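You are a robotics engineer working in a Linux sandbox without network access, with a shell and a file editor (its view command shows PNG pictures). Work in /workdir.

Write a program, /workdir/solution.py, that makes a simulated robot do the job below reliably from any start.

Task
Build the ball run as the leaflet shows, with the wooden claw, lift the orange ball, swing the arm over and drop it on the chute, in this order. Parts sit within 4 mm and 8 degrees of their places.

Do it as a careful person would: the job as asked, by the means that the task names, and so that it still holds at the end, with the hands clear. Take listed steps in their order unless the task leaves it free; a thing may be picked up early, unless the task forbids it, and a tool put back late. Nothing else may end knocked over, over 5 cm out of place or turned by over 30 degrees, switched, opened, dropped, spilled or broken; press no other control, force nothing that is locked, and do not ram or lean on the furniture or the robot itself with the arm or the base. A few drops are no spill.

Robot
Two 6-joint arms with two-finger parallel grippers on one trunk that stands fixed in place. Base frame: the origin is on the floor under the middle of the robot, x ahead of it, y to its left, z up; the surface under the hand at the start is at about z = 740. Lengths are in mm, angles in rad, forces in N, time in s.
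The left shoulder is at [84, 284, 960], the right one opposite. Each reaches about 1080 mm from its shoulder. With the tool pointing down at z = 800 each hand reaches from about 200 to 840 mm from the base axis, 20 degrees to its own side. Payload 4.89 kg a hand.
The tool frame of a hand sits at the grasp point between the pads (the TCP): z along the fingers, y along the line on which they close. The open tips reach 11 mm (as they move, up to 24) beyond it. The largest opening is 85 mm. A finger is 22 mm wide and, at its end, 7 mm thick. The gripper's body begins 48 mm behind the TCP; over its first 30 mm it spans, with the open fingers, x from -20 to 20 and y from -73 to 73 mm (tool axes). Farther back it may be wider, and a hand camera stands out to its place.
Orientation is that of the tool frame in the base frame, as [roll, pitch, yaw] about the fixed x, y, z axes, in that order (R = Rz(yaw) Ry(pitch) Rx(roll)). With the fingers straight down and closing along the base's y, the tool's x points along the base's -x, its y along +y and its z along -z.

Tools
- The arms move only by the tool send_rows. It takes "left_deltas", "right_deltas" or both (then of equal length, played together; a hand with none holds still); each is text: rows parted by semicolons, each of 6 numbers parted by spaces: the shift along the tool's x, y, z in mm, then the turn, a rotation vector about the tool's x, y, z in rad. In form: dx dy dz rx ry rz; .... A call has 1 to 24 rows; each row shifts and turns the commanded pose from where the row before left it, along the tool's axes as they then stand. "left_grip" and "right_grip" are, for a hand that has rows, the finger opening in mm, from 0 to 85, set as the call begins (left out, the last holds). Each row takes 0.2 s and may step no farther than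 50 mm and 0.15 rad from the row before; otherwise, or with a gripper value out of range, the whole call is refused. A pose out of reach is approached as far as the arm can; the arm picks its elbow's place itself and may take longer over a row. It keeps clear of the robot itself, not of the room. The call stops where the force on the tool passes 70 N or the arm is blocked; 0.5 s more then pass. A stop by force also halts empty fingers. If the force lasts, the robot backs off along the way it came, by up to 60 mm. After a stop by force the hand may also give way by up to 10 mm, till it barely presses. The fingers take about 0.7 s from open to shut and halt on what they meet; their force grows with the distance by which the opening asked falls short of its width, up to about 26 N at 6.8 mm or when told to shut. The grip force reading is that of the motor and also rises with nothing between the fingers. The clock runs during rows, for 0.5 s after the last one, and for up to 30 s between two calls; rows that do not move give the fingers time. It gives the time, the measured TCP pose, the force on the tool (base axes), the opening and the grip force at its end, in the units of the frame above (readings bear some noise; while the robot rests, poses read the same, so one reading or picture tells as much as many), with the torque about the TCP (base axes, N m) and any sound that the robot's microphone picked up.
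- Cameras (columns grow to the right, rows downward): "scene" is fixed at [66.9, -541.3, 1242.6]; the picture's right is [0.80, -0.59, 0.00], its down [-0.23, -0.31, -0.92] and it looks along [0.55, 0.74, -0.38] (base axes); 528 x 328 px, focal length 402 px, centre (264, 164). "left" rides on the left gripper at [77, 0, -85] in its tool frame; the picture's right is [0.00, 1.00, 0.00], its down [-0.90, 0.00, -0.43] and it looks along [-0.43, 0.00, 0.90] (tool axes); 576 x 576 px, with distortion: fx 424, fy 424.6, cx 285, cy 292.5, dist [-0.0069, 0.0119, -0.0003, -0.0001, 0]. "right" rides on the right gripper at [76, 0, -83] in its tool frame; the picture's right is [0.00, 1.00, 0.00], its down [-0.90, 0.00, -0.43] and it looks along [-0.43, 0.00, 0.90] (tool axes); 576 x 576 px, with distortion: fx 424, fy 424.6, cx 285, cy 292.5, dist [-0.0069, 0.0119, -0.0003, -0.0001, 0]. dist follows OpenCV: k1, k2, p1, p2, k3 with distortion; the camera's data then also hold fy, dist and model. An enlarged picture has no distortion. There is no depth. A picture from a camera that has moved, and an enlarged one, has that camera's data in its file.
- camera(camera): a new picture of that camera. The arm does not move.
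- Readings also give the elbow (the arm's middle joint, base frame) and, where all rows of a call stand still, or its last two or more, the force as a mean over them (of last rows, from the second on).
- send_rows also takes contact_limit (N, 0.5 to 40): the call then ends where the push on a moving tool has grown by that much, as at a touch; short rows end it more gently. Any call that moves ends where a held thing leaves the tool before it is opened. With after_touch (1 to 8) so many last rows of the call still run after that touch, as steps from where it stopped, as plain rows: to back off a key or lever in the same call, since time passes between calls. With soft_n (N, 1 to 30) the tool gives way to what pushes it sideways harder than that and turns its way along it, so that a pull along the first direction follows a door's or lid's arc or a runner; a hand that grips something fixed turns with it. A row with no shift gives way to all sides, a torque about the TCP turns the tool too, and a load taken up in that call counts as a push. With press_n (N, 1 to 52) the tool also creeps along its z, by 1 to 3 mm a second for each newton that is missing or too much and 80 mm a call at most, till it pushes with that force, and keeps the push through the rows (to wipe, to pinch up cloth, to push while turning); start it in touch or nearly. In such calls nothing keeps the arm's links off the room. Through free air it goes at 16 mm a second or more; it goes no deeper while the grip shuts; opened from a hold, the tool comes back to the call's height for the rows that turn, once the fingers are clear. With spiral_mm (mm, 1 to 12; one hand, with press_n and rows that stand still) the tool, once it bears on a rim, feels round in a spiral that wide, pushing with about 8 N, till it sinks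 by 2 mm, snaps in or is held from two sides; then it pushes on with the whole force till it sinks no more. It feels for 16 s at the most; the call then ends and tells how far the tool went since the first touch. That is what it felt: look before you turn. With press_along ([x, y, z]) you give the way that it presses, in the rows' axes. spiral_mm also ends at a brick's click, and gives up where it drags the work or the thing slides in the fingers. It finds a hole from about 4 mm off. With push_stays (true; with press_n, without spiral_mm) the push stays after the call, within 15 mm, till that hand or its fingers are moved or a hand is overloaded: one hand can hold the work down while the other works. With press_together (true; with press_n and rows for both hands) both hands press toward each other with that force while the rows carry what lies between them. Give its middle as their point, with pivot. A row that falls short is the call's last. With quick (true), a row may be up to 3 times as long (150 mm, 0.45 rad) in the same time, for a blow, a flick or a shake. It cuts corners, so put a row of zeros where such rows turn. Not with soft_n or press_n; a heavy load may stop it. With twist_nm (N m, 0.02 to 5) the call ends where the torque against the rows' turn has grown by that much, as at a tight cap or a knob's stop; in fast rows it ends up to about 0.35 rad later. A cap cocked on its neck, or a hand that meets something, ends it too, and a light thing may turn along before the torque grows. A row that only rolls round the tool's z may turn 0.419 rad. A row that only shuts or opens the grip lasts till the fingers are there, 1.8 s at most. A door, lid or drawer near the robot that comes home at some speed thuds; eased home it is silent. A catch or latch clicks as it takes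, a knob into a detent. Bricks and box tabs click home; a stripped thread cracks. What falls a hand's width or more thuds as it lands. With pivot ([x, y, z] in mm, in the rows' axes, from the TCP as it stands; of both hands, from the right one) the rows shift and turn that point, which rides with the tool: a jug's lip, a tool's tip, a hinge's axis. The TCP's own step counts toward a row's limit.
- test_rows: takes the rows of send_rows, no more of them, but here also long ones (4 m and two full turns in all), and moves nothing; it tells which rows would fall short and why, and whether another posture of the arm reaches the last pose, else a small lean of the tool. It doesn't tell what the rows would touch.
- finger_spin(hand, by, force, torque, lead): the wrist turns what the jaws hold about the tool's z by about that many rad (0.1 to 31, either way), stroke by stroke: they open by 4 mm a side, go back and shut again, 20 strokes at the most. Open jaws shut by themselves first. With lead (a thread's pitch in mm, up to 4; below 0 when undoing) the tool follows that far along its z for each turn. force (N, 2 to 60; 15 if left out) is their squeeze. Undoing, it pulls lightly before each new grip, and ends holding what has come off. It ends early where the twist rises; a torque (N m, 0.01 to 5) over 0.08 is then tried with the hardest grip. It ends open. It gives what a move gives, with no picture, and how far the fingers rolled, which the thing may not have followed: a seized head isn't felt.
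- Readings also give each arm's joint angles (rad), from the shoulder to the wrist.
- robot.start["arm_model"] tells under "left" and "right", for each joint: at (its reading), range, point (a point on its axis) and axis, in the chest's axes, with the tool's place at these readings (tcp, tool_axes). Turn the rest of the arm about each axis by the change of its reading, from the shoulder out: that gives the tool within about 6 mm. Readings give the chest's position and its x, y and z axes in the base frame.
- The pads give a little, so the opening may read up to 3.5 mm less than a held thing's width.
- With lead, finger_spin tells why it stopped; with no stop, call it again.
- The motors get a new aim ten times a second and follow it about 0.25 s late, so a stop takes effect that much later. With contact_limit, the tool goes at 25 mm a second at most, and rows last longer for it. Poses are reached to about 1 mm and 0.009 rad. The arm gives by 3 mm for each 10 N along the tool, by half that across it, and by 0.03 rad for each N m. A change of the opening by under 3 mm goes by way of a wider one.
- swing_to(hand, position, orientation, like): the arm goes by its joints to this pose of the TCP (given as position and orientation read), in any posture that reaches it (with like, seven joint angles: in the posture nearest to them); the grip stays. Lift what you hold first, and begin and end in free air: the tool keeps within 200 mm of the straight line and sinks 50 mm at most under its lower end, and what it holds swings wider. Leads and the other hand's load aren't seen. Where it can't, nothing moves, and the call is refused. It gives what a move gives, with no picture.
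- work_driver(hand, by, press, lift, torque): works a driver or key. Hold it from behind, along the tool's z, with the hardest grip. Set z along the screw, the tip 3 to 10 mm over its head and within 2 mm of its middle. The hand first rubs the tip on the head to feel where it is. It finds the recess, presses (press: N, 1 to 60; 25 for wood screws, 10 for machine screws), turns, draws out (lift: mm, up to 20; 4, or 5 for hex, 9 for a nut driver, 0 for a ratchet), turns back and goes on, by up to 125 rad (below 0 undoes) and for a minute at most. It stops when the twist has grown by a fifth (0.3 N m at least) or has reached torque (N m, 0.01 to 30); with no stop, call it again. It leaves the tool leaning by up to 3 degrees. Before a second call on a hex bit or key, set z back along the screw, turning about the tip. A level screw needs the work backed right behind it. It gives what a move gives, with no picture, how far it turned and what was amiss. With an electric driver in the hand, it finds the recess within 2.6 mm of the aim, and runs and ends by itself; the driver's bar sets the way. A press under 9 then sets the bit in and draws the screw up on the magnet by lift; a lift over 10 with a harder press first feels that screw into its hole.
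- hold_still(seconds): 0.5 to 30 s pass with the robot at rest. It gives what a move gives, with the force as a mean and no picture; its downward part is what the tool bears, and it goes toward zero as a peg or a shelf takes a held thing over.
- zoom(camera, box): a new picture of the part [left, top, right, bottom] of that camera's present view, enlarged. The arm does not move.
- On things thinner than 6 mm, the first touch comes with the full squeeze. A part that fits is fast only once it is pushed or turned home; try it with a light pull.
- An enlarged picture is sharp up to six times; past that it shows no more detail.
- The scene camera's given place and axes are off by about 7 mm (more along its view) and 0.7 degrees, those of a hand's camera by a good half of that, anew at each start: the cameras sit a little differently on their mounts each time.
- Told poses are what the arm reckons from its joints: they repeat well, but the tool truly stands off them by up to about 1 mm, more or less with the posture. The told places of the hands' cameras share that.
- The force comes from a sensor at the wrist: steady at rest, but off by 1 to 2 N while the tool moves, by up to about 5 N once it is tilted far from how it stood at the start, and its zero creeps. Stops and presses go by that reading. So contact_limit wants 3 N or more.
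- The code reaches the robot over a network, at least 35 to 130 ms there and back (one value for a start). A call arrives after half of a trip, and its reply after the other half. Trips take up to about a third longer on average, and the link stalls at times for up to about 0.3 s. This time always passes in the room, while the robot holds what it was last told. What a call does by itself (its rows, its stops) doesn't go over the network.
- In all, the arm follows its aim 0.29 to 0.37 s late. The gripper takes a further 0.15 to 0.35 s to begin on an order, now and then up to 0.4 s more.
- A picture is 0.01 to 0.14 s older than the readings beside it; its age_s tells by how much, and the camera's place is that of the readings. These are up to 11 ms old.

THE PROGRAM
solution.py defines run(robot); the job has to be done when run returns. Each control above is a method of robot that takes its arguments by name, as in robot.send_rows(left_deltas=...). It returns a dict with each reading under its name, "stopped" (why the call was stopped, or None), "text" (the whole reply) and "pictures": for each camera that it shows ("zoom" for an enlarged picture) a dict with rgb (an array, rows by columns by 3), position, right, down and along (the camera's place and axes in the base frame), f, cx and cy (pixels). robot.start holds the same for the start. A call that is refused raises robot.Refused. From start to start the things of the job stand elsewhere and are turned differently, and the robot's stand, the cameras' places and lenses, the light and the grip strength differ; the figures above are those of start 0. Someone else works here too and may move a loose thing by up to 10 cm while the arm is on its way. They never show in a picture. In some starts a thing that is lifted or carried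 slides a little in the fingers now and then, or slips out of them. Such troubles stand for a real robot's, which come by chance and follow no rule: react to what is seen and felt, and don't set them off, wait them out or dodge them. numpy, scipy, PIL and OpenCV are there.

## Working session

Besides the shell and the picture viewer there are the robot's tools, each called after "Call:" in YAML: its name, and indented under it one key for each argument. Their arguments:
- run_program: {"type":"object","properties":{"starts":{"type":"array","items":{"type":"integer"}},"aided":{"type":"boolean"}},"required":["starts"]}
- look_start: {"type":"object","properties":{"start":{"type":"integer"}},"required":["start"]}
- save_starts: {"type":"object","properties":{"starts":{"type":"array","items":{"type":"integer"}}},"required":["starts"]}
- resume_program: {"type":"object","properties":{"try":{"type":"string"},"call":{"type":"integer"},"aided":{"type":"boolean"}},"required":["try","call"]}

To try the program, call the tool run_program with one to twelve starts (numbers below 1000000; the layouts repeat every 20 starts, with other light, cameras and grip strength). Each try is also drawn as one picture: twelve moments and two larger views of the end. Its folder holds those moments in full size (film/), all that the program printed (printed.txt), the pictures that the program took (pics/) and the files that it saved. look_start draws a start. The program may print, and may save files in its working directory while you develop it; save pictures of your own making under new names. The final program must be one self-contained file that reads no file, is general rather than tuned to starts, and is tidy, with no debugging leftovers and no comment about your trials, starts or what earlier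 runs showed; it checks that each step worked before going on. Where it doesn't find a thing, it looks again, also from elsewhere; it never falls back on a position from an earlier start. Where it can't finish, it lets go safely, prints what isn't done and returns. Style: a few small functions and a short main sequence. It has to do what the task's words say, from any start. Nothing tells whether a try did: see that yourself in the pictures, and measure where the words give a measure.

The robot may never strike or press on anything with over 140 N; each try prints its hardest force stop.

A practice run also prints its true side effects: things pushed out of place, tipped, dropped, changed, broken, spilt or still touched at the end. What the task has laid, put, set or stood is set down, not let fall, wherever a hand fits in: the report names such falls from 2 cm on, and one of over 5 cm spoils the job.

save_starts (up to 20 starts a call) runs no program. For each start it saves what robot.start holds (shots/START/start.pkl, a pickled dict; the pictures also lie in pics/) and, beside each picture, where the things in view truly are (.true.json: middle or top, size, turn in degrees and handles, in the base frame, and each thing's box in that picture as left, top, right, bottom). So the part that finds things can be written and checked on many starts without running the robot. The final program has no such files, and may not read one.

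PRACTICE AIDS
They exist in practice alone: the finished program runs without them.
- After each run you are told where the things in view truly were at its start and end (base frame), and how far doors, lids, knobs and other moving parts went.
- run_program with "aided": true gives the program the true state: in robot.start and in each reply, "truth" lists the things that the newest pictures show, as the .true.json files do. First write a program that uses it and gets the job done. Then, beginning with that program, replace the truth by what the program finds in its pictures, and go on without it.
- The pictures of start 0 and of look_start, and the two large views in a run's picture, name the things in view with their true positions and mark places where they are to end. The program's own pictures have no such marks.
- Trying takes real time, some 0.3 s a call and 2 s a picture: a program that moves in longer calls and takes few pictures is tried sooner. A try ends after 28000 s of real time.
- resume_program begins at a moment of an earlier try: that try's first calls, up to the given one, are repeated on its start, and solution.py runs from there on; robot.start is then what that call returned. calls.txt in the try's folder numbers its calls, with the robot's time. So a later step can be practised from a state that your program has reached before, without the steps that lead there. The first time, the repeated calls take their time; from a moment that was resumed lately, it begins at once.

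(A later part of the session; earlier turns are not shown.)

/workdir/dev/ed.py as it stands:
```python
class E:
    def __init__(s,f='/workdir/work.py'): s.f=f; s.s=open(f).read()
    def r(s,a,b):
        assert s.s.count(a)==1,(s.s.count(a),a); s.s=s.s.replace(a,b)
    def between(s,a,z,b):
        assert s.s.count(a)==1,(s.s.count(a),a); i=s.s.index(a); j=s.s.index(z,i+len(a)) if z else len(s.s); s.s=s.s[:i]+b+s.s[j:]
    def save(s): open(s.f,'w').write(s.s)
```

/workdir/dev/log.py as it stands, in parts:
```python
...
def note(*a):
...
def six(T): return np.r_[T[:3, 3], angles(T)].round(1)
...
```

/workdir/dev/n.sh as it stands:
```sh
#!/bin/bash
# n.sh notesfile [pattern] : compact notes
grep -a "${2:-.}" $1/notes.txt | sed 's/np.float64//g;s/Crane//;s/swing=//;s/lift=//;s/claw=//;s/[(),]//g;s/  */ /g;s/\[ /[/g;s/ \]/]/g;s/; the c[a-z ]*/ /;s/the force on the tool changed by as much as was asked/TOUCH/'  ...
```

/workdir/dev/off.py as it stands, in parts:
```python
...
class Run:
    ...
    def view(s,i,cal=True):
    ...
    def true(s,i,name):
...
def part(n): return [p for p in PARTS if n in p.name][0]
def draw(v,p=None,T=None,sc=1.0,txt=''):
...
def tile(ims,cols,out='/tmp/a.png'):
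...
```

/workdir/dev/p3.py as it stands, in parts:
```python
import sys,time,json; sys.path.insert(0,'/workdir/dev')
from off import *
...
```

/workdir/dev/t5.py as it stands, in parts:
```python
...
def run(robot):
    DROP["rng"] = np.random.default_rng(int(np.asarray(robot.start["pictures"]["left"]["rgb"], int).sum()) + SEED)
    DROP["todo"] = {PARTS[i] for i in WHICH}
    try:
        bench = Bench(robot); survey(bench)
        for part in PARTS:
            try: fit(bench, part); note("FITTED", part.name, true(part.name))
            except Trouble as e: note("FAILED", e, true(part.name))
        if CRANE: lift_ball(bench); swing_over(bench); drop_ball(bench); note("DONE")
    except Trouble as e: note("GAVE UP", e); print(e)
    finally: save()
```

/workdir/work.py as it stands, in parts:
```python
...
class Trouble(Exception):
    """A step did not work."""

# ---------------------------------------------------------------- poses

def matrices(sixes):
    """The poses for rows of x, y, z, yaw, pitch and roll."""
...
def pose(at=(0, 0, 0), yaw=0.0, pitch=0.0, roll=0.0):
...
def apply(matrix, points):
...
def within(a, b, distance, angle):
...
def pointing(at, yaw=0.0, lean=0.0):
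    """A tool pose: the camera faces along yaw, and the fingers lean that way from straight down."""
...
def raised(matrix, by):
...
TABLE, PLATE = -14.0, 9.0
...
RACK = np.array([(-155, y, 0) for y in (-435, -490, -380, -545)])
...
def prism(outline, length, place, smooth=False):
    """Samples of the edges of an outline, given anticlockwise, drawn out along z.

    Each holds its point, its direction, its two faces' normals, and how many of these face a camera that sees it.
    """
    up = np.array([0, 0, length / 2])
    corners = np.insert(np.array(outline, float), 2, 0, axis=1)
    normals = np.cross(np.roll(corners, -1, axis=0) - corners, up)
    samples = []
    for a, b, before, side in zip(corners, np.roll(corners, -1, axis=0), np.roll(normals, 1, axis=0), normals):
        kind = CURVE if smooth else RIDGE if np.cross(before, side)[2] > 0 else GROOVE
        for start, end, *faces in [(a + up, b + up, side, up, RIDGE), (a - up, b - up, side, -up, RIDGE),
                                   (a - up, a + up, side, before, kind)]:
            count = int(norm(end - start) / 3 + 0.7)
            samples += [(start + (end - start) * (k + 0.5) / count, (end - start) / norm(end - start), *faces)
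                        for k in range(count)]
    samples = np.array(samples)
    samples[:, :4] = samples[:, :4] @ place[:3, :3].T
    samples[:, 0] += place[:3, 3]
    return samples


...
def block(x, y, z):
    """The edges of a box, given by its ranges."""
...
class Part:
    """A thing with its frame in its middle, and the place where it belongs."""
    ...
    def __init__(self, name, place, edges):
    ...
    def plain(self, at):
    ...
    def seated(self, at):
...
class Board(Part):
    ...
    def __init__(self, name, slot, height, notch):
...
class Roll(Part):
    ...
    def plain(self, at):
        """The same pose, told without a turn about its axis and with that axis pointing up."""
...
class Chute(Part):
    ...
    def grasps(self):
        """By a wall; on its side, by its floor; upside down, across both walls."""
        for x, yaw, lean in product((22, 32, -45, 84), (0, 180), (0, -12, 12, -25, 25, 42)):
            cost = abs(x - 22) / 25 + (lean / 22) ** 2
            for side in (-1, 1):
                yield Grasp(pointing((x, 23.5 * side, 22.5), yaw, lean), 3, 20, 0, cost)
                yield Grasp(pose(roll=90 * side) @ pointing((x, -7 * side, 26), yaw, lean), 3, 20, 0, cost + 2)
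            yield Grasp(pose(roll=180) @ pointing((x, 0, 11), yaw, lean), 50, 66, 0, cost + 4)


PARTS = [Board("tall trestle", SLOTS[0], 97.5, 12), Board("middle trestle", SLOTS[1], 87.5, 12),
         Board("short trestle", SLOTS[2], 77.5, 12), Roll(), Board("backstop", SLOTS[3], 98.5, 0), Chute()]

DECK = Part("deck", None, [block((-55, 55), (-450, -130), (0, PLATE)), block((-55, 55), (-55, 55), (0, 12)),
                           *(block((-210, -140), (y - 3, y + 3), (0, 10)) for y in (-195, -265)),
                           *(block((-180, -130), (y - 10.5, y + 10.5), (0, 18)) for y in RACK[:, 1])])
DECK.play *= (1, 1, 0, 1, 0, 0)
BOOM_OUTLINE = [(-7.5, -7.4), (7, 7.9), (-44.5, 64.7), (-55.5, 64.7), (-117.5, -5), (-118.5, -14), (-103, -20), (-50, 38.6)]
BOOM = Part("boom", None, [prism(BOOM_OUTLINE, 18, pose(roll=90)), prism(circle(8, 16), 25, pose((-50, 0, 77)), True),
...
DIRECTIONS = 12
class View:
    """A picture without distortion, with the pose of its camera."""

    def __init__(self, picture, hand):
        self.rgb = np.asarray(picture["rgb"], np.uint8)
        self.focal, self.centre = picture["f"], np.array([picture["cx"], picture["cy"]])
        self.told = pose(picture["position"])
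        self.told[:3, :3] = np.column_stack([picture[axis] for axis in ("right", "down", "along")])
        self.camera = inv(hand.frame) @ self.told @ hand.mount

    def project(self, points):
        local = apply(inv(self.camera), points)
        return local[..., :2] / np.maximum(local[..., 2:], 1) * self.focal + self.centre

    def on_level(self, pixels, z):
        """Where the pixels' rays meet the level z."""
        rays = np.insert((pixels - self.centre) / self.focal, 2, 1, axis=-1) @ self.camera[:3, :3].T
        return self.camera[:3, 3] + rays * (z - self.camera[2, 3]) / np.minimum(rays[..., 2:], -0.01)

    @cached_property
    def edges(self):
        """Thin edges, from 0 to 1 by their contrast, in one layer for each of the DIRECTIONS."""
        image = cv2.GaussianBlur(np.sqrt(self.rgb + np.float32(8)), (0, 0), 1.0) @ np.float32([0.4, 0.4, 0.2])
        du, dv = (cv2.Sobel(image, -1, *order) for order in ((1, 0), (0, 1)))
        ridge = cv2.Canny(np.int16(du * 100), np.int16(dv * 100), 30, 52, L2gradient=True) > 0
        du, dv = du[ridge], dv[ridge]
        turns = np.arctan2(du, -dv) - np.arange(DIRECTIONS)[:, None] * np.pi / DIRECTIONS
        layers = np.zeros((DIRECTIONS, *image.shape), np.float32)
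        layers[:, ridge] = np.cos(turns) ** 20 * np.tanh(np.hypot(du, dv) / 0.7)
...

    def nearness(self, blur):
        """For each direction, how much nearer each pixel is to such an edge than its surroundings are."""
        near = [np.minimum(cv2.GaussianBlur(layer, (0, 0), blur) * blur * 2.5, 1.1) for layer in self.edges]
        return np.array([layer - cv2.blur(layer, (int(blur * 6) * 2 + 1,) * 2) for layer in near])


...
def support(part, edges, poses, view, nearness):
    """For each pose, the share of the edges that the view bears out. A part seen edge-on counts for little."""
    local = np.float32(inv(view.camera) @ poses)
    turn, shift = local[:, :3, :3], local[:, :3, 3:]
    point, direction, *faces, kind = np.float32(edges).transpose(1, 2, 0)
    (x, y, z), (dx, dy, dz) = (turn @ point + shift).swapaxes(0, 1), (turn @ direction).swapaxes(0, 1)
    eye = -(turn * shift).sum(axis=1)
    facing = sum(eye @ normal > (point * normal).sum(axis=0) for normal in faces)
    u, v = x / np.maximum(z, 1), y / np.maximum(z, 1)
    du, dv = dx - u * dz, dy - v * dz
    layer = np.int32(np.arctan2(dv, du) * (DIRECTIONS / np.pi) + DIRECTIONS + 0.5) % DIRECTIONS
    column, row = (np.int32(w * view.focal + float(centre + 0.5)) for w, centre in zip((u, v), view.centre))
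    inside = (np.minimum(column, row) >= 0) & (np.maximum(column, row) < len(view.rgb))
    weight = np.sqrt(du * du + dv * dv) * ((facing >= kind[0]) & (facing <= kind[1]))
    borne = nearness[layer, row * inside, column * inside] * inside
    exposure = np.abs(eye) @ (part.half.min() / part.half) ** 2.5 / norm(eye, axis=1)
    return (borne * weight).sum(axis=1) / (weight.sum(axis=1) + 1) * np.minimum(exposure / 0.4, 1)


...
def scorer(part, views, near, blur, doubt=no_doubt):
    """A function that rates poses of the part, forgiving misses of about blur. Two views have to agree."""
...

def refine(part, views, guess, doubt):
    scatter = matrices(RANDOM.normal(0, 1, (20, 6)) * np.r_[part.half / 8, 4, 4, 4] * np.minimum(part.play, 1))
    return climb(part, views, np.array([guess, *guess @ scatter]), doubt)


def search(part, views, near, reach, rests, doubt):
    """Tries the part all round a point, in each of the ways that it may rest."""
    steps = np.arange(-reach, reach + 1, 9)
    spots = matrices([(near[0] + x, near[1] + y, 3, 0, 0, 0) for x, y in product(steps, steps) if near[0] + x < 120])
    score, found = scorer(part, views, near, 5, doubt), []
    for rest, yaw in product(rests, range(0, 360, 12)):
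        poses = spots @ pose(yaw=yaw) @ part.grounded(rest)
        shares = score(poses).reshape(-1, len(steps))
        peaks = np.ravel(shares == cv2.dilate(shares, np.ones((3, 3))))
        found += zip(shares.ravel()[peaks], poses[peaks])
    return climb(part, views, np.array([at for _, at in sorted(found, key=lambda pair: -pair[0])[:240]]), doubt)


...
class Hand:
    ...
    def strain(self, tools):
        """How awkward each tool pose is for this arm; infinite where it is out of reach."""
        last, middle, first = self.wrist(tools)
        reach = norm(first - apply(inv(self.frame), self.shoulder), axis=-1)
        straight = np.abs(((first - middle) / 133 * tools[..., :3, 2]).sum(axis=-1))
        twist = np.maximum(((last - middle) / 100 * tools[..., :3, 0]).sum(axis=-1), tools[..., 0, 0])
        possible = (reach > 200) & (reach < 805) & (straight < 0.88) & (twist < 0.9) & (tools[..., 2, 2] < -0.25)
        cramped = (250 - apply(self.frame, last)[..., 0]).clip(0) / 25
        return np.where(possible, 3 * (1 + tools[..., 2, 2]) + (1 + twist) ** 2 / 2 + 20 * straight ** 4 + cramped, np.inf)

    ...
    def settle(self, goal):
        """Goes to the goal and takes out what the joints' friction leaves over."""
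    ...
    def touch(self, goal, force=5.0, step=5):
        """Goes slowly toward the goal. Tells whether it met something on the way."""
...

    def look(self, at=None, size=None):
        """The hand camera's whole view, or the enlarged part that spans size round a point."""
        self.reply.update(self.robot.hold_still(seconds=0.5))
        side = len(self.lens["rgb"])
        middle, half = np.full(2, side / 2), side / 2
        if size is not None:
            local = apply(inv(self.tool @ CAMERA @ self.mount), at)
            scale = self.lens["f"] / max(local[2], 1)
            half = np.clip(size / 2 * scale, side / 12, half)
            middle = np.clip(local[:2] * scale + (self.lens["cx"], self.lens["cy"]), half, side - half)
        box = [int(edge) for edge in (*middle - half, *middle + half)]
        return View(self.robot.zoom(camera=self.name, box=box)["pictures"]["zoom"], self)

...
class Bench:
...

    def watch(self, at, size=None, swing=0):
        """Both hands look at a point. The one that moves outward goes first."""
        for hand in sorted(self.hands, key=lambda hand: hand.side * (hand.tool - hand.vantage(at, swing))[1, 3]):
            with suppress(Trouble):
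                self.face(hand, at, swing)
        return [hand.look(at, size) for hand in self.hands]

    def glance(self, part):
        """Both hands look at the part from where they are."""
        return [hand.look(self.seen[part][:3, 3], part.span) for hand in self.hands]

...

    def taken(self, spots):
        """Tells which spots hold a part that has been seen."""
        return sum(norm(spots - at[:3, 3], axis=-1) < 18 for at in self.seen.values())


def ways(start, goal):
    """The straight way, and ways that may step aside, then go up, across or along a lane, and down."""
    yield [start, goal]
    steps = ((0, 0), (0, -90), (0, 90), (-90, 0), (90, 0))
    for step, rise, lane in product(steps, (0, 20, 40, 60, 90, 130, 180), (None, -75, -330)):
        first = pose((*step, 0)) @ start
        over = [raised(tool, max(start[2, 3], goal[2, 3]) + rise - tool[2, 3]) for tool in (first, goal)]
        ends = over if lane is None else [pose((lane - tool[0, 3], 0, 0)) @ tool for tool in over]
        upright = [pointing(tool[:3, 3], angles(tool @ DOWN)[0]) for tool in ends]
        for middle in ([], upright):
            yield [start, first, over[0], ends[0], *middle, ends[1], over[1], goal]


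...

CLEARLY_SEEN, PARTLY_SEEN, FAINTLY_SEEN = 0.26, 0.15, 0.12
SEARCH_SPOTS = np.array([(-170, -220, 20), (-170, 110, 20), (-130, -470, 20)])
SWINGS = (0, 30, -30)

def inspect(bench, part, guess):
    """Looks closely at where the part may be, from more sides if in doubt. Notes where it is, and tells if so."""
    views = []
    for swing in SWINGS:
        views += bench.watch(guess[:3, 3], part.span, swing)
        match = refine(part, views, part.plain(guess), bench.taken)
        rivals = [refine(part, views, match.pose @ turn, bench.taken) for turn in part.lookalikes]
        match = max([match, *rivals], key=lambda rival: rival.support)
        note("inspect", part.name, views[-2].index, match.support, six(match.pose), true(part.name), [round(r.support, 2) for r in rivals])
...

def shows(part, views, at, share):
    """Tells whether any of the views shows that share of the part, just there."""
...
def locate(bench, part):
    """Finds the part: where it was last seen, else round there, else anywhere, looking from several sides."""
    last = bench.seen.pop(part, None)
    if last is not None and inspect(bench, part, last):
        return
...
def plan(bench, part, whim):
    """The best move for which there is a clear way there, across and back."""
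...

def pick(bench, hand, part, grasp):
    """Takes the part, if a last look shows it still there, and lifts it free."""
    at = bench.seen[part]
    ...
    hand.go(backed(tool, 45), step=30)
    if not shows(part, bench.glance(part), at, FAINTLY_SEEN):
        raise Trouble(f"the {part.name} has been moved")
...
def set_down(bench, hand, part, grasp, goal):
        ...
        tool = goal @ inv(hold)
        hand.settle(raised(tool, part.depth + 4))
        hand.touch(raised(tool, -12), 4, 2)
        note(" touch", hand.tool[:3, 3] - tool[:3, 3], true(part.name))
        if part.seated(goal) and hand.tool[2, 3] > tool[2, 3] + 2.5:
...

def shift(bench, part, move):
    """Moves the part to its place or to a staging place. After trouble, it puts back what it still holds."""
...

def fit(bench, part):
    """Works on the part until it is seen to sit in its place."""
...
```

View /tmp/a.png

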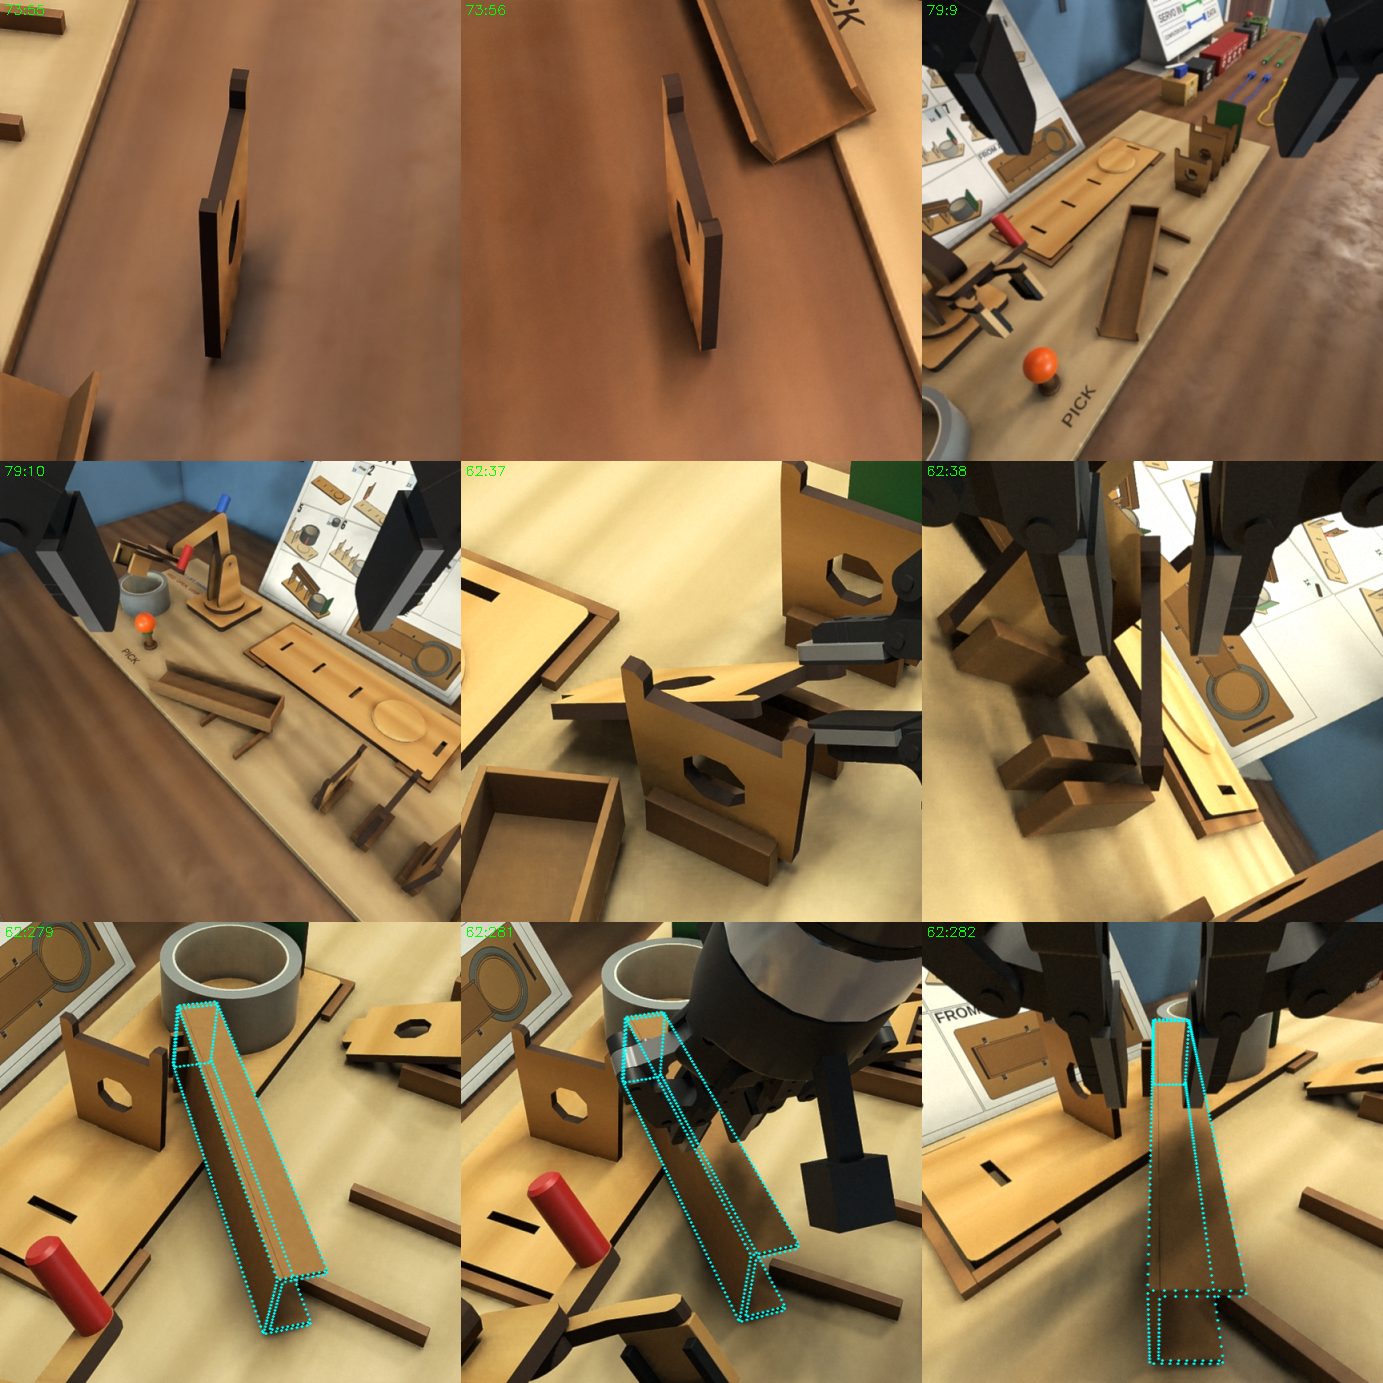

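```bash
cd /workdir; cp work.py dev/work_017.py; cat > /tmp/e.py <<'E'
import sys; sys.path.insert(0,'/workdir/dev')
from ed import E
e=E()
e.r('''    samples = np.array(samples)
    samples[:, :4] = samples[:, :4] @ place[:3, :3].T
    samples[:, 0] += place[:3, 3]
    return samples
''','''    return placed(place, np.array(samples))


def placed(at, edges):
    return np.concatenate([apply(at, edges[:, :1]), edges[:, 1:4] @ at[:3, :3].T, edges[:, 4:]], axis=1)
''')
e.between('DECK = Part("deck"','DECK.play','''DECK = Part("deck", None, [
    block((-235, 85), (-600, 200), (TABLE, 0)), block((-55, 55), (-450, -130), (0, PLATE)), block((-55, 55), (-55, 55), (0, 12)),
    *(block((-210, -140), (y - 3, y + 3), (0, 10)) for y in (-195, -265)),
    *(block((-180, -130), (y - 3.5, y + 3.5), (0, 18)) for y in np.r_[RACK[:, 1] - 7, RACK[:, 1] + 7])])
''')
e.r('''    def __init__(self, picture, hand):
        self.rgb''','''    def __init__(self, picture, hand, known=None):
        self.known = known
        self.rgb''')
e.r('"""A picture without distortion, with the pose of its camera."""','"""A picture without distortion, with the pose of its camera and the edges in it that are accounted for."""')
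e.between('''    @cached_property
    def edges''','    def nearness','''    def accounted_for(self):
        """For each of the DIRECTIONS, the pixels that lie along known edges."""
        masks = np.zeros((DIRECTIONS, *self.rgb.shape[:2]), np.uint8)
        if self.known is not None:
            point, direction, *faces, kind = self.known.swapaxes(0, 1)
            facing = sum(((self.camera[:3, 3] - point) * normal).sum(axis=1) > 0 for normal in faces)
            depth = apply(inv(self.camera), point)[:, 2]
            ends = self.project(point[:, None] + direction[:, None] * [[-1.5], [1.5]])
            shown = (facing >= kind[:, 0]) & (facing <= kind[:, 1]) & (depth > 60)
            du, dv = (ends[:, 1] - ends[:, 0]).T
            widths = np.int32(3.2 * self.focal / depth.clip(60) + 1)
            for layer, width in product(range(DIRECTIONS), np.unique(widths[shown])):
                along = np.abs(np.sin(np.arctan2(dv, du) - layer * np.pi / DIRECTIONS)) < 0.25
                cv2.polylines(masks[layer], np.int32(ends[shown & along & (widths == width)] + 0.5), False, 1, int(width))
        return masks

    @cached_property
    def edges(self):
        """Thin edges that are not accounted for, from 0 to 1 by their contrast, in a layer for each direction."""
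        image = cv2.GaussianBlur(np.sqrt(self.rgb + np.float32(8)), (0, 0), 1.0) @ np.float32([0.4, 0.4, 0.2])
        du, dv = (cv2.Sobel(image, -1, *order) for order in ((1, 0), (0, 1)))
        rows, columns = np.nonzero(cv2.Canny(np.int16(du * 100), np.int16(dv * 100), 30, 52, L2gradient=True))
        du, dv = du[rows, columns], dv[rows, columns]
        fits = np.cos(np.arctan2(du, -dv) - np.arange(DIRECTIONS)[:, None] * np.pi / DIRECTIONS) ** 20
        weights = 1 - 0.8 * self.accounted_for()[fits.argmax(axis=0), rows, columns]
        layers = np.zeros((DIRECTIONS, *image.shape), np.float32)
        layers[:, rows, columns] = fits * weights * np.tanh(np.hypot(du, dv) / 0.7)
        return layers

''')
e.r('''    exposure = np.abs(eye) @ (part.half.min() / part.half) ** 2.5 / norm(eye, axis=1)
''','')
e.r(" * np.minimum(exposure / 0.4, 1)","")
e.r(" A part seen edge-on counts for little.","")
e.r("def look(self, at=None, size=None):","def look(self, at=None, size=None, known=None):")
e.r('["pictures"]["zoom"], self)','["pictures"]["zoom"], self, known)')
e.r("return [hand.look(at, size) for hand in self.hands]","return [hand.look(at, size, self.edges()) for hand in self.hands]")
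e.r("part.span) for hand in self.hands]","part.span, self.edges(part)) for hand in self.hands]")
e.between("    def taken(self","def ways(",'''    def edges(self, without=None):
        """The edges of the deck and of the parts that have been seen."""
        return np.concatenate([DECK.edges, *(placed(at, part.edges) for part, at in self.seen.items() if part is not without)])


''')
e.s=e.s.replace(", bench.taken)",")")
e.r("def refine(part, views, guess, doubt):","def refine(part, views, guess, doubt=no_doubt):")
e.r("def search(part, views, near, reach, rests, doubt):","def search(part, views, near, reach, rests):")
e.r("scorer(part, views, near, 5, doubt), []","scorer(part, views, near, 5), []")
e.r("[:240]]), doubt)","[:240]]))")
e.r('"""By a wall; on its side, by its floor; upside down, across both walls."""','"""By a wall; on its side, across that wall; upside down, across both walls."""')
e.r("pointing((x, -7 * side, 26), yaw, lean), 3, 20, 0, cost + 2)","pointing((x, -4 * side, 34), yaw, lean), 25, 42, 0, cost + 2)")
e.save()
E
python3 /tmp/e.py
cat > dev/reg.py <<'E'
"""regression of search/inspect on recorded views: reg.py MODE RUNS..."""
import sys,time,os; sys.path.insert(0,'/workdir/dev')
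from off import *
W.note=lambda *a:None
def cases(d):
    R=Run(d); seen={p:raised(pose(q),p.half[2]) for p,q in zip([p for p in PARTS if isinstance(p,Board)],RACK)}
    for l in open(d+'/notes.txt'):
        m=re.match(r'(\d+) (inspect|search) (\D+) (\d+) (?:\[(.*?)\] )?(\S+) \[(.*?)\]',l)
        if not m: continue
        p=part(m[3]); i=int(m[4]); T=matrices(np.array(m[7].split(),float)); tr=R.true(i+1,p.name) or R.true(i,p.name)
        known=np.concatenate([DECK.edges,*(placed(a,q.edges) for q,a in seen.items() if q is not p)])
        def views(i=i,known=known):
            V=[R.view(i),R.view(i+1)]
            for v in V: v.known=known
            return V
        ok=tr is not None and norm(tr[0]-T[:3,3])<6
        yield m[2],p,i,(np.array(m[5].split(),float) if m[5] else None),float(m[6]),T,tr,ok,views
        if m[2]=='inspect' and ok: seen[p]=T
if __name__=='__main__':
  mode=sys.argv[1]
  for d in sys.argv[2:]:
    out=[]; done=set()
    for kind,p,i,spot,s,T,tr,ok,views in cases(d):
        if tr is None: continue
        key=(kind,p.name,ok,tuple((tr[0]/15).round()),tuple(((T[:3,3] if spot is None else spot)/60).round()))
        if key in done: continue
        done.add(key)
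        if mode=='inspect' and kind==mode:
            m=refine(p,views(),T); good=norm(tr[0]-m.pose[:3,3])<6
            if (good and m.support<.33) or (not good and m.support>.13) or good!=ok: out.append('%s%s:%d %.2f>%.2f'%('' if good else 'GHOST ',p.name[:4],i,s,m.support))
        if mode=='search' and kind==mode:
            reach=220 if any((spot==q).all() for q in SEARCH_SPOTS) else 126
            if np.abs(tr[0]-spot)[:2].max()>reach: continue
            t=time.time(); m=search(p,views(),spot,reach,p.rests[:4] if i<26 else p.rests); good=norm(tr[0]-m.pose[:3,3])<10
            out.append('%s%s:%d %s%.2f>%.2f'%('' if good else 'MISS ',p.name[:4],i,'' if ok else 'x',s,m.support))
    print(d[-11:],' | '.join(out),flush=True)
E
(python3 dev/reg.py inspect runs/017_start6* > /tmp/r1 2>&1 &) ; python3 dev/reg.py inspect runs/017_start7* runs/016_start71; sleep 5; cat /tmp/r1
```

```text
017_start70 tall:29 0.32>0.28 | GHOST midd:56 0.06>0.15
017_start71 
017_start73 chut:19 0.32>0.32 | tape:31 0.31>0.32 | tall:41 0.28>0.24 | tall:55 0.07>0.42 | GHOST tall:111 0.14>0.13 | midd:129 0.39>0.33 | midd:168 0.17>0.19 | midd:183 0.49>0.49 | tape:230 0.07>0.47 | back:265 0.11>0.48 | GHOST back:269 0.29>0.29 | GHOST back:280 0.18>0.14 | chut:300 0.32>0.31
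017_start79 
016_start71 chut:15 0.19>0.14 | midd:33 0.36>0.31 | GHOST tape:49 0.26>0.14
017_start60 midd:53 0.30>0.30
017_start62 shor:153 0.38>0.32 | GHOST shor:160 0.07>0.20 | GHOST shor:188 0.15>0.22 | tape:222 0.06>0.47 | GHOST chut:267 0.10>0.17 | chut:279 0.27>0.26
017_start65 midd:47 0.09>0.32 | midd:51 0.29>0.29
017_start68 tall:33 0.35>0.29 | GHOST chut:130 0.15>0.17
```

```bash
cd /workdir; (OMP_NUM_THREADS=1 timeout 560 python3 dev/reg.py search runs/017_start6{0,5,8,2} > /tmp/r1 2>&1 &) ; OMP_NUM_THREADS=1 timeout 560 python3 dev/reg.py search runs/017_start7{9,0,1,3}; sleep 5; cat /tmp/r1; dev/n.sh runs/017_start73 'backstop' 150 | sed -n 4,12p
```

```text
017_start79 chut:9 x0.21>0.19 | tape:29 0.31>0.30 | tall:39 0.31>0.28 | midd:105 0.36>0.34 | shor:131 0.35>0.29 | back:179 0.41>0.40
017_start70 chut:9 0.31>0.30 | tape:17 0.40>0.39 | tall:27 0.23>0.17 | MISS midd:58 0.29>0.21 | shor:82 0.42>0.42 | tape:113 0.49>0.48 | back:130 0.41>0.40
017_start71 chut:9 x0.23>0.17 | chut:13 0.28>0.28 | tape:25 0.39>0.39 | midd:48 0.42>0.42 | shor:81 0.41>0.36 | tape:107 0.36>0.36 | tape:122 0.49>0.50 | back:139 0.34>0.33 | chut:163 0.32>0.34
017_start73 chut:17 0.31>0.32 | tape:29 0.36>0.36 | tall:39 0.24>0.19 | tall:57 x0.15>0.30 | MISS tall:73 x0.19>0.25 | midd:159 0.35>0.34 | MISS midd:174 0.40>0.27 | shor:208 0.40>0.35 | tape:232 0.48>0.47 | back:256 0.34>0.33 | back:267 x0.25>0.40 | back:286 0.32>0.32 | chut:306 0.29>0.28
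017_start60 chut:9 0.29>0.29 | tape:17 0.39>0.39 | tall:27 0.34>0.33 | midd:51 0.23>0.22 | tape:102 0.46>0.45
017_start65 chut:10 0.33>0.33 | tape:18 0.41>0.41 | midd:41 0.31>0.30 | midd:49 0.26>0.26 | tape:93 0.49>0.49 | back:113 0.39>0.35 | chut:146 0.38>0.38
017_start68 chut:9 0.37>0.36 | tape:21 0.34>0.34 | tall:31 0.28>0.23 | back:108 0.42>0.42 | chut:132 0.39>0.39
017_start62 chut:9 0.30>0.30 | tape:17 0.35>0.36 | tall:27 x0.15>0.33 | tall:31 0.40>0.28 | midd:117 0.43>0.42 | midd:128 0.40>0.39 | shor:162 x0.14>0.27 | MISS shor:174 x0.17>0.26 | tape:224 0.49>0.49 | tape:239 0.40>0.38 | back:256 0.32>0.32 | chut:269 0.37>0.34 | chut:277 0.23>0.24
2351 inspect backstop 258 0.34 [8.1 -487.6 8.6 8.2 -1.2 95.8] TRUE [9 -487 8] y8 t96 [0.05 0.31 0.1]
2436 inspect backstop 265 0.11 [-317.3 -243.9 36.2 -90.6 -3.1 -9.6] TRUE [-310 -244 35] y-90 t0 [0.09 0.05 0.1]
2442 search backstop 267 [-310. -240. 20.] 0.25 [-361.4 -128.1 -16.5 -90.9 1. 96.]
2456 inspect backstop 269 0.29 [-361.7 -130.5 -16.3 -90.4 -1.6 95.6] TRUE [-310 -244 35] y-90 t0 [0.18 0.18 0.22]
2494 TROUBLE the fingers missed the backstop TRUE [-310 -244 35] y-90 t0
2503 inspect backstop 273 0.3 [-362.3 -132.4 -16.3 -90.8 -0.1 95.5] TRUE [-310 -244 35] y-90 t0 [0.17 0.17 0.21]
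2561 inspect backstop 280 0.18 [-326.1 -233.4 -21. 125. -17.6 84.3] TRUE [-265 -290 -2] y-117 t81 [0.11 0.18 0.12]
2570 inspect backstop 282 0.18 [-314.5 -229.8 -11.7 -51.2 3.2 77.4] TRUE [-265 -290 -2] y-117 t81 [0.16 0.16 0.15]
2585 inspect backstop 284 0.18 [-304.5 -232.1 -8.4 23.9 16.2 106.8] TRUE [-265 -290 -2] y-117 t81 [0.18 0.16 0.18]
```

```bash
cd /workdir; dev/n.sh runs/016_start79 'chute' 130 | sed -n '9,14p'; dev/n.sh runs/016_start71 'chute' 130 | head; grep -ah "inspect chute" runs/01[3-7]*/notes.txt | awk '{print $5}' | sort -n | awk '$1>0.2' | uniq -c | tr '\n' ' '; cat > /tmp/v.py <<'E'
import sys; sys.path.insert(0,'/workdir/dev')
from reg import *
ims=[]
for d,I in (('runs/017_start79',(9,)),('runs/016_start71',(15,))):
  for kind,p,i,spot,s,T,tr,ok,views in cases(d):
    if i in I:
        V=views()
        if kind=='search': T=refine(p,V,pose(tr[0],tr[1])).pose
        for v in V:
            print(i,six(T),[round(float(scorer(p,[v],T[:3,3],b)(T)),2) for b in (5,2.5,1.5,.9,.5)])
            ims+=[draw(v,p,T,sc=.75),cv2.resize(cv2.rotate(cv2.cvtColor(np.uint8(255*v.edges.max(0)),cv2.COLOR_GRAY2BGR),cv2.ROTATE_180),None,fx=.75,fy=.75,interpolation=cv2.INTER_AREA)]
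tile(ims,4)
E
python3 /tmp/v.py
```

```text
158 search chute 25 [-130 -470 20] 0.21 [-77. -283.9 -3.6 87.9 3.3 -33.3]
171 inspect chute 27 0.18 [-79.3 -257.6 0.3 89.6 0.6 -24.3] TRUE [-168 -173 18] y112 t5 [0.14]
180 inspect chute 29 0.18 [-79.3 -264.3 0.4 89.3 1.2 -24.2] TRUE [-168 -173 18] y112 t5 [0.18]
192 inspect chute 31 0.18 [-77.2 -291.9 -3.6 89.7 0.5 -25.2] TRUE [-168 -173 18] y112 t5 [0.17]
205 search chute 33 [-170 -220 20] 0.3 [-165.9 -172.7 14.1 112. 4.2 1.9]
242 inspect chute 35 0.31 [-167.3 -174.1 16.6 111.6 5.1 1.7] TRUE [-168 -173 18] y112 t5 [0.29]
60 search chute 9 [-170 -220 20] 0.23 [-95.1 -248.5 17.2 82.7 8.6 -33.8]
72 inspect chute 11 0.12 [-87.9 -255.6 8.5 -90.2 -0.4 30.1] TRUE [-256 -1 5] y-87 t8 [0.12]
82 search chute 13 [-170 110 20] 0.2 [-261.7 -2.2 17.1 -88.6 -6.6 -1.7]
95 inspect chute 15 0.19 [-252.7 -1.4 5.7 -87.4 -0.3 6.9] TRUE [-256 -1 5] y-87 t8 [0.12]
103 inspect chute 17 0.39 [-255.8 -1.4 5.4 -87.3 -0. 10.7] TRUE [-256 -1 5] y-87 t8 [0.2]
      5 0.21       4 0.22       4 0.23       5 0.24       1 0.25       2 0.26      12 0.27       4 0.28       1 0.29       2 0.31       4 0.32       3 0.33       1 0.34       2 0.35       4 0.36      13 0.37      12 0.38      17 0.39      10 0.4      13 0.41       4 0.42       6 0.43      18 0.44      18 0.45      12 0.46      12 0.47       3 0.48       1 0.49       1 0.53       1 0.54 9 [-169.4 -173.1   17.6  111.6    5.1    1.9] [0.43, 0.3, 0.2, 0.18, 0.19]
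9 [-169.4 -173.1   17.6  111.6    5.1    1.9] [0.31, 0.34, 0.25, 0.2, 0.19]
15 [-252.7   -1.4    5.7  -87.4   -0.3    6.9] [0.45, 0.35, 0.23, 0.18, 0.19]
15 [-252.7   -1.4    5.7  -87.4   -0.3    6.9] [0.41, 0.35, 0.26, 0.18, 0.2]
```

View /tmp/a.png

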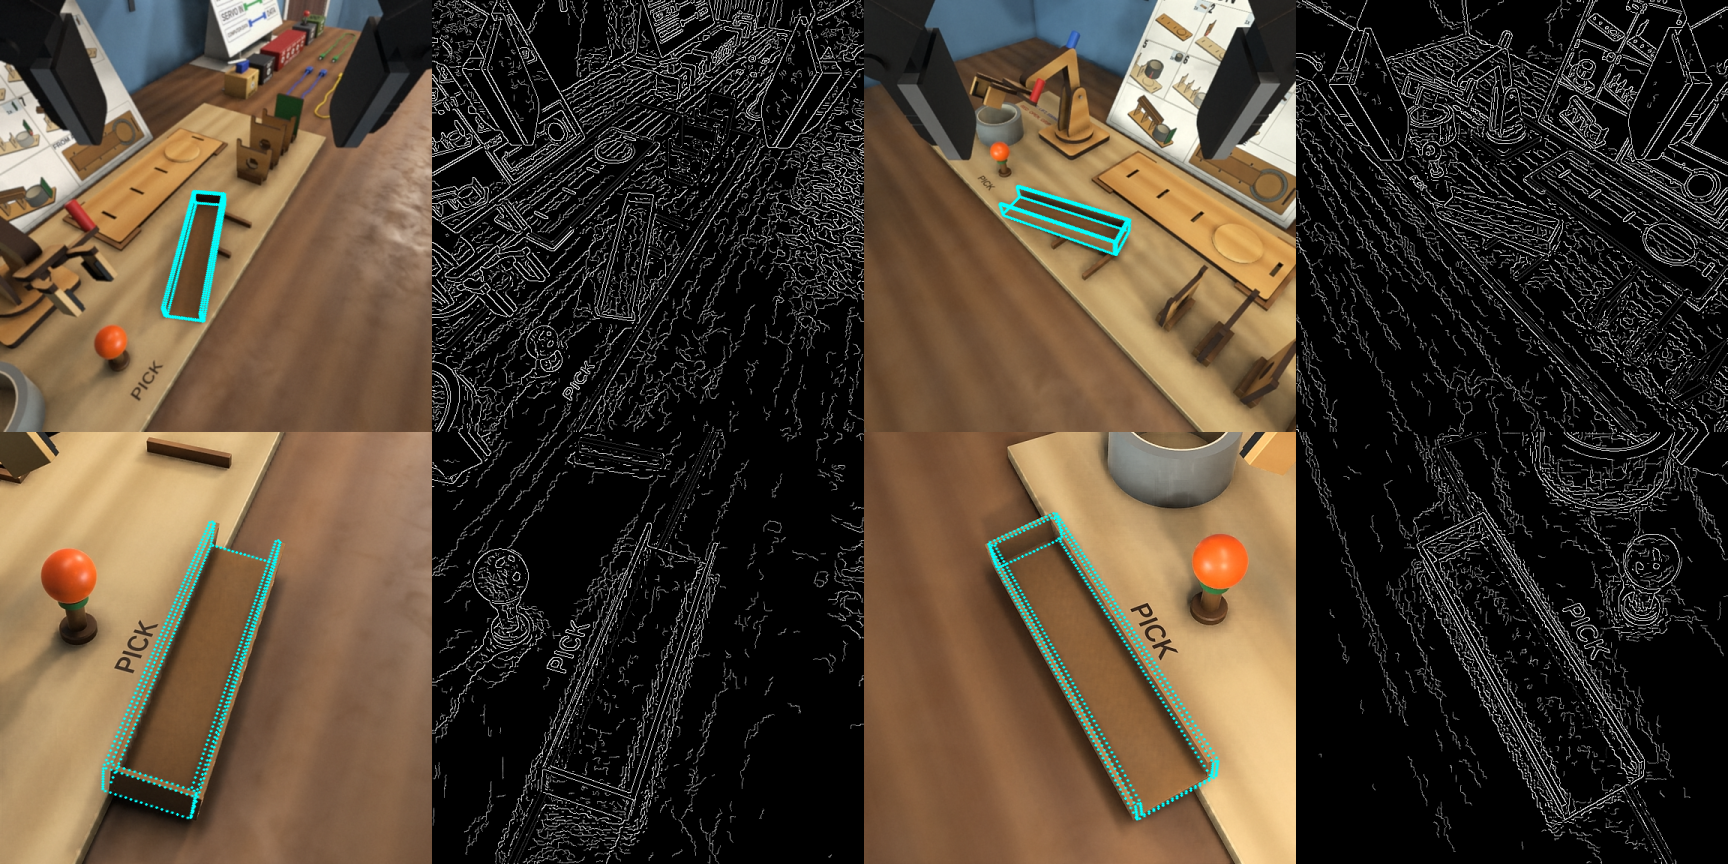

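```bash
cd /workdir; cat > /tmp/e.py <<'E'
import sys; sys.path.insert(0,'/workdir/dev')
from ed import E
e=E()
e.r('''    return (borne * weight).sum(axis=1) / (weight.sum(axis=1) + 1)''','''    exposure = np.abs(eye) @ (part.half.min() / part.half) ** 2.5 / norm(eye, axis=1)
    return (borne * weight).sum(axis=1) / (weight.sum(axis=1) + 1) * np.clip(exposure / 0.4, 0.6, 1)''')
e.r("the share of the edges that the view bears out.","the share of the edges that the view bears out. A part seen edge-on counts for less.")
e.r('''        super().__init__("chute", place, [channel[channel[:, 0, 0] > -97], end_wall])''',
'''        sides, open_end = channel[np.abs(channel[:, 0, 0]) < 97], channel[channel[:, 0, 0] > 99]
        super().__init__("chute", place, [sides[::3], open_end, end_wall])''')
e.save()
E
python3 /tmp/e.py; cat > /tmp/v.py <<'E'
import sys; sys.path.insert(0,'/workdir/dev')
from reg import *
for d in sys.argv[1:]:
  out=[]; done=set()
  for kind,p,i,spot,s,T,tr,ok,views in cases(d):
    key=tuple((T[:3,3]/40).round())
    if kind=='inspect' and p.name=='chute' and s>.12 and key not in done:
        done.add(key); V=views(); m=refine(p,V,T); f=refine(p,V,m.pose@pose(yaw=180))
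        out.append('%s%d %.2f>%.2f/%.2f'%('' if ok else 'G',i,s,m.support,f.support))
  print(d[-11:],' | '.join(out),flush=True)
E
export OMP_NUM_THREADS=1; python3 /tmp/v.py runs/016* > /tmp/r1 & python3 /tmp/v.py runs/017*; wait; cat /tmp/r1
```

```text
017_start60 11 0.37>0.32/0.28 | 134 0.39>0.33/0.25
017_start62 11 0.44>0.41/0.33 | 271 0.45>0.38/0.26 | 279 0.27>0.26/0.24
017_start65 12 0.46>0.48/0.31 | 152 0.38>0.31/0.23
017_start68 11 0.43>0.42/0.31 | G130 0.15>0.07/0.16 | 141 0.46>0.37/0.27
017_start70 11 0.41>0.38/0.27 | 152 0.45>0.37/0.29
017_start71 15 0.36>0.36/0.18 | G161 0.13>0.03/0.03 | 165 0.38>0.35/0.18 | 172 0.40>0.35/0.26
017_start73 G11 0.16>0.03/0.04 | 19 0.32>0.32/0.18 | 308 0.36>0.30/0.27 | 315 0.47>0.38/0.32
017_start79 G11 0.18>0.04/0.04 | G15 0.20>0.03/0.04 | G19 0.14>0.04/0.04 | G21 0.24>0.04/0.05 | G23 0.39>0.03/0.03 | G199 0.40>0.06/0.06 | G211 0.27>0.04/0.04 | G229 0.16>0.05/0.06 | G233 0.44>0.04/0.04
016_start60 11 0.37>0.32/0.27
016_start63 11 0.38>0.36/0.27 | 67 0.39>0.37/0.28 | 73 0.40>0.32/0.24
016_start69 11 0.45>0.42/0.29 | 73 0.42>0.32/0.24
016_start71 15 0.19>0.19/0.18
016_start73 G13 0.14>0.04/0.04 | 19 0.45>0.41/0.18
016_start76 11 0.37>0.32/0.12 | 73 0.43>0.33/0.24
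016_start78 11 0.47>0.42/0.27
016_start79 G11 0.18>0.04/0.04 | G15 0.17>0.03/0.03 | G21 0.24>0.03/0.03 | G23 0.23>0.04/0.03 | 35 0.31>0.31/0.26
```

```bash
cd /workdir; cat > /tmp/e.py <<'E'
import sys; sys.path.insert(0,'/workdir/dev')
from ed import E
e=E()
e.r('''        super().__init__("chute", place, [sides[::3], open_end, end_wall])''',
'''        closed_end, end_rim = end_wall[end_wall[:, 0, 0] < -99], end_wall[end_wall[:, 0, 2] > 16]
        super().__init__("chute", place, [sides[::2], open_end, closed_end, end_rim, end_rim])''')
e.save()
E
python3 /tmp/e.py; export OMP_NUM_THREADS=1; python3 /tmp/v.py runs/016* > /tmp/r1 & python3 /tmp/v.py runs/017*; wait; cat /tmp/r1
```

```text
017_start60 11 0.37>0.37/0.26 | 134 0.39>0.37/0.27
017_start62 11 0.44>0.43/0.32 | 271 0.45>0.41/0.08 | 279 0.27>0.28/0.24
017_start65 12 0.46>0.49/0.29 | 152 0.38>0.33/0.17
017_start68 11 0.43>0.45/0.32 | G130 0.15>0.13/0.12 | 141 0.46>0.42/0.18
017_start70 11 0.41>0.43/0.14 | 152 0.45>0.43/0.20
017_start71 15 0.36>0.40/0.17 | G161 0.13>0.03/0.02 | 165 0.38>0.40/0.15 | 172 0.40>0.41/0.17
017_start73 G11 0.16>0.03/0.03 | 19 0.32>0.34/0.20 | 308 0.36>0.38/0.14 | 315 0.47>0.47/0.33
017_start79 G11 0.18>0.03/0.03 | G15 0.20>0.02/0.04 | G19 0.14>0.04/0.05 | G21 0.24>0.04/0.05 | G23 0.39>0.04/0.06 | G199 0.40>0.04/0.05 | G211 0.27>0.04/0.04 | G229 0.16>0.05/0.04 | G233 0.44>0.05/0.04
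016_start60 11 0.37>0.37/0.28
016_start63 11 0.38>0.40/0.13 | 67 0.39>0.41/0.13 | 73 0.40>0.36/0.16
016_start69 11 0.45>0.50/0.11 | 73 0.42>0.35/0.17
016_start71 15 0.19>0.26/0.14
016_start73 G13 0.14>0.03/0.04 | 19 0.45>0.48/0.20
016_start76 11 0.37>0.38/0.13 | 73 0.43>0.36/0.19
016_start78 11 0.47>0.48/0.11
016_start79 G11 0.18>0.04/0.04 | G15 0.17>0.03/0.02 | G21 0.24>0.03/0.03 | G23 0.23>0.03/0.03 | 35 0.31>0.35/0.08
```

```bash
cd /workdir; cat > /tmp/e.py <<'E'
import sys; sys.path.insert(0,'/workdir/dev')
from ed import E
e=E()
e.r("CLEARLY_SEEN, PARTLY_SEEN, FAINTLY_SEEN = 0.26, 0.15, 0.12","CLEARLY_SEEN, PARTLY_SEEN, FAINTLY_SEEN = 0.25, 0.15, 0.11")
e.between("def inspect(","def shows(",'''def inspect(bench, part, guess, expected=False):
    """Looks closely at where the part may be, from more sides if in doubt. Notes where it is, and tells if so."""
    views = []
    for swing in SWINGS:
        views += bench.watch(guess[:3, 3], part.span, swing)
        match = refine(part, views, part.plain(guess))
        rivals = [refine(part, views, match.pose @ turn) for turn in [pose(), *part.lookalikes]]
        match = max([match, *rivals], key=lambda rival: rival.support)
        note("inspect", part.name, views[-2].index, match.support, six(match.pose), true(part.name), [round(r.support, 2) for r in rivals])
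        if match.support > CLEARLY_SEEN or not (shows(part, views, guess, PARTLY_SEEN) or match.support > PARTLY_SEEN):
            break
    as_expected = expected and within(part.plain(match.pose), part.plain(guess), 5, 8)
    if match.support > (PARTLY_SEEN if as_expected else CLEARLY_SEEN):
        bench.seen[part] = part.plain(match.pose)
    return part in bench.seen


''')
e.r("inspect(bench, part, last):","inspect(bench, part, last, expected=True):")
e.r('''        cramped = (250 - apply(self.frame, last)[..., 0]).clip(0) / 25
''','''        x, y, _ = np.moveaxis(apply(self.frame, last), -1, 0)
        possible &= np.hypot(x - self.shoulder[0], y + self.shoulder[1]) > 290
        cramped = (250 - x).clip(0) / 25
''')
e.r('''    def watch(self, at, size=None, swing=0):''','''    def watch(self, at, size=None, swing=0, without=None):''')
e.r("self.edges()) for hand","self.edges(without)) for hand")
e.r('''        hand.settle(raised(tool, part.depth + 4))
        hand.touch(raised(tool, -12), 4, 2)
''','''        if not hand.touch(raised(tool, part.depth + 4)):
            hand.settle(raised(tool, part.depth + 4))
            hand.touch(raised(tool, -12), 4, 2)
''')
e.r('''def pick(bench, hand, part, grasp):
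    """Takes the part, if a last look shows it still there, and lifts it free."""''','''def pick(bench, hand, part, grasp, by_feel):
    """Takes the part, by feel or if a last look shows it still there, and lifts it free."""''')
e.r("    if not shows(part, bench.glance(part), at, FAINTLY_SEEN):","    if not (by_feel or shows(part, bench.glance(part), at, FAINTLY_SEEN)):")
e.r("def shift(bench, part, move):","def shift(bench, part, move, by_feel):")
e.r("pick(bench, hand, part, grasp)\n","pick(bench, hand, part, grasp, by_feel)\n")
e.between("def fit(bench","# ------",'''def review(bench, others):
    """Makes sure that the other parts are still where they were."""
    for part in others:
        at = bench.seen[part]
        if not shows(part, bench.watch(at[:3, 3], part.span, without=part), at, FAINTLY_SEEN):
            (fit if part.seated(at) else locate)(bench, part)


def fit(bench, part):
    """Works on the part until it is seen to sit in its place."""
    poses = []
    for attempt in range(14):
        locate(bench, part)
        if part.seated(bench.seen[part]):
            return
        repeats = sum(within(bench.seen[part], at, 20, 20) for at in poses)
        poses += [*bench.seen[part] @ part.symmetries[:2]]
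        if repeats == 2:
            review(bench, [other for other in PARTS if other is not part])
        try:
            shift(bench, part, plan(bench, part, 4 * repeats + attempt / 3), by_feel=repeats > 1)
        except Trouble as trouble:
            note("TROUBLE", trouble, true(part.name))
    raise Trouble(f"the {part.name} would not go into its place")


''')
e.r('''        repeats = sum(within(bench.seen[part], at, 20, 20) for at in poses)
        poses += [*bench.seen[part] @ part.symmetries[:2]]
''','''        repeats = sum(within(bench.seen[part], at, 20, 20) for at in poses)
        poses.append(bench.seen[part])
''')
e.save()
e=E('/workdir/dev/t5.py')
e.r('note("FAILED", e, true(part.name))','note("FAILED", e, true(part.name)); bench.seen.setdefault(part, pose((-400, 500, 0))); globals().update(review=lambda *a: None)')
e.save()
E
python3 /tmp/e.py; export OMP_NUM_THREADS=1; timeout 570 python3 dev/reg.py search runs/017_start6{2,0,5,8} runs/016_start7{1,3,9} > /tmp/r1 2>&1 & timeout 570 python3 dev/reg.py search runs/017_start7{9,0,1,3}; wait; cat /tmp/r1
```

```text
017_start79 chut:9 x0.21>0.22 | tape:29 0.31>0.30 | tall:39 0.31>0.28 | midd:105 0.36>0.34 | shor:131 0.35>0.29 | back:179 0.41>0.39
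017_start70 chut:9 0.31>0.32 | tape:17 0.40>0.39 | tall:27 0.23>0.17 | midd:58 0.29>0.28 | shor:82 0.42>0.42 | tape:113 0.49>0.49 | back:130 0.41>0.40
017_start71 MISS chut:9 x0.23>0.22 | chut:13 0.28>0.32 | tape:25 0.39>0.39 | midd:48 0.42>0.42 | shor:81 0.41>0.35 | tape:107 0.36>0.36 | tape:122 0.49>0.49 | back:139 0.34>0.33 | chut:163 0.32>0.36
017_start73 chut:17 0.31>0.31 | tape:29 0.36>0.37 | tall:39 0.24>0.19 | tall:57 x0.15>0.16 | MISS tall:73 x0.19>0.15 | midd:159 0.35>0.34 | midd:174 0.40>0.41 | shor:208 0.40>0.35 | tape:232 0.48>0.47 | back:256 0.34>0.33 | MISS back:267 x0.25>0.23 | back:286 0.32>0.32 | chut:306 0.29>0.29
017_start62 chut:9 0.30>0.30 | tape:17 0.35>0.36 | tall:27 x0.15>0.25 | MISS tall:31 0.40>0.12 | midd:117 0.43>0.43 | midd:128 0.40>0.40 | MISS shor:162 x0.14>0.16 | MISS shor:174 x0.17>0.15 | tape:224 0.49>0.49 | tape:239 0.40>0.38 | back:256 0.32>0.31 | chut:269 0.37>0.34 | chut:277 0.23>0.25
017_start60 chut:9 0.29>0.30 | tape:17 0.39>0.39 | tall:27 0.34>0.33 | midd:51 0.23>0.22 | tape:102 0.46>0.45
017_start65 chut:10 0.33>0.34 | tape:18 0.41>0.40 | midd:41 0.31>0.30 | midd:49 0.26>0.25 | tape:93 0.49>0.49 | back:113 0.39>0.34 | chut:146 0.38>0.39
017_start68 chut:9 0.37>0.38 | tape:21 0.34>0.34 | tall:31 0.28>0.23 | back:108 0.42>0.42 | chut:132 0.39>0.42
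016_start71 MISS chut:9 x0.23>0.21 | chut:13 x0.20>0.24
016_start73 chut:17 0.34>0.35
016_start79 chut:9 x0.22>0.25 | chut:33 0.30>0.29
```

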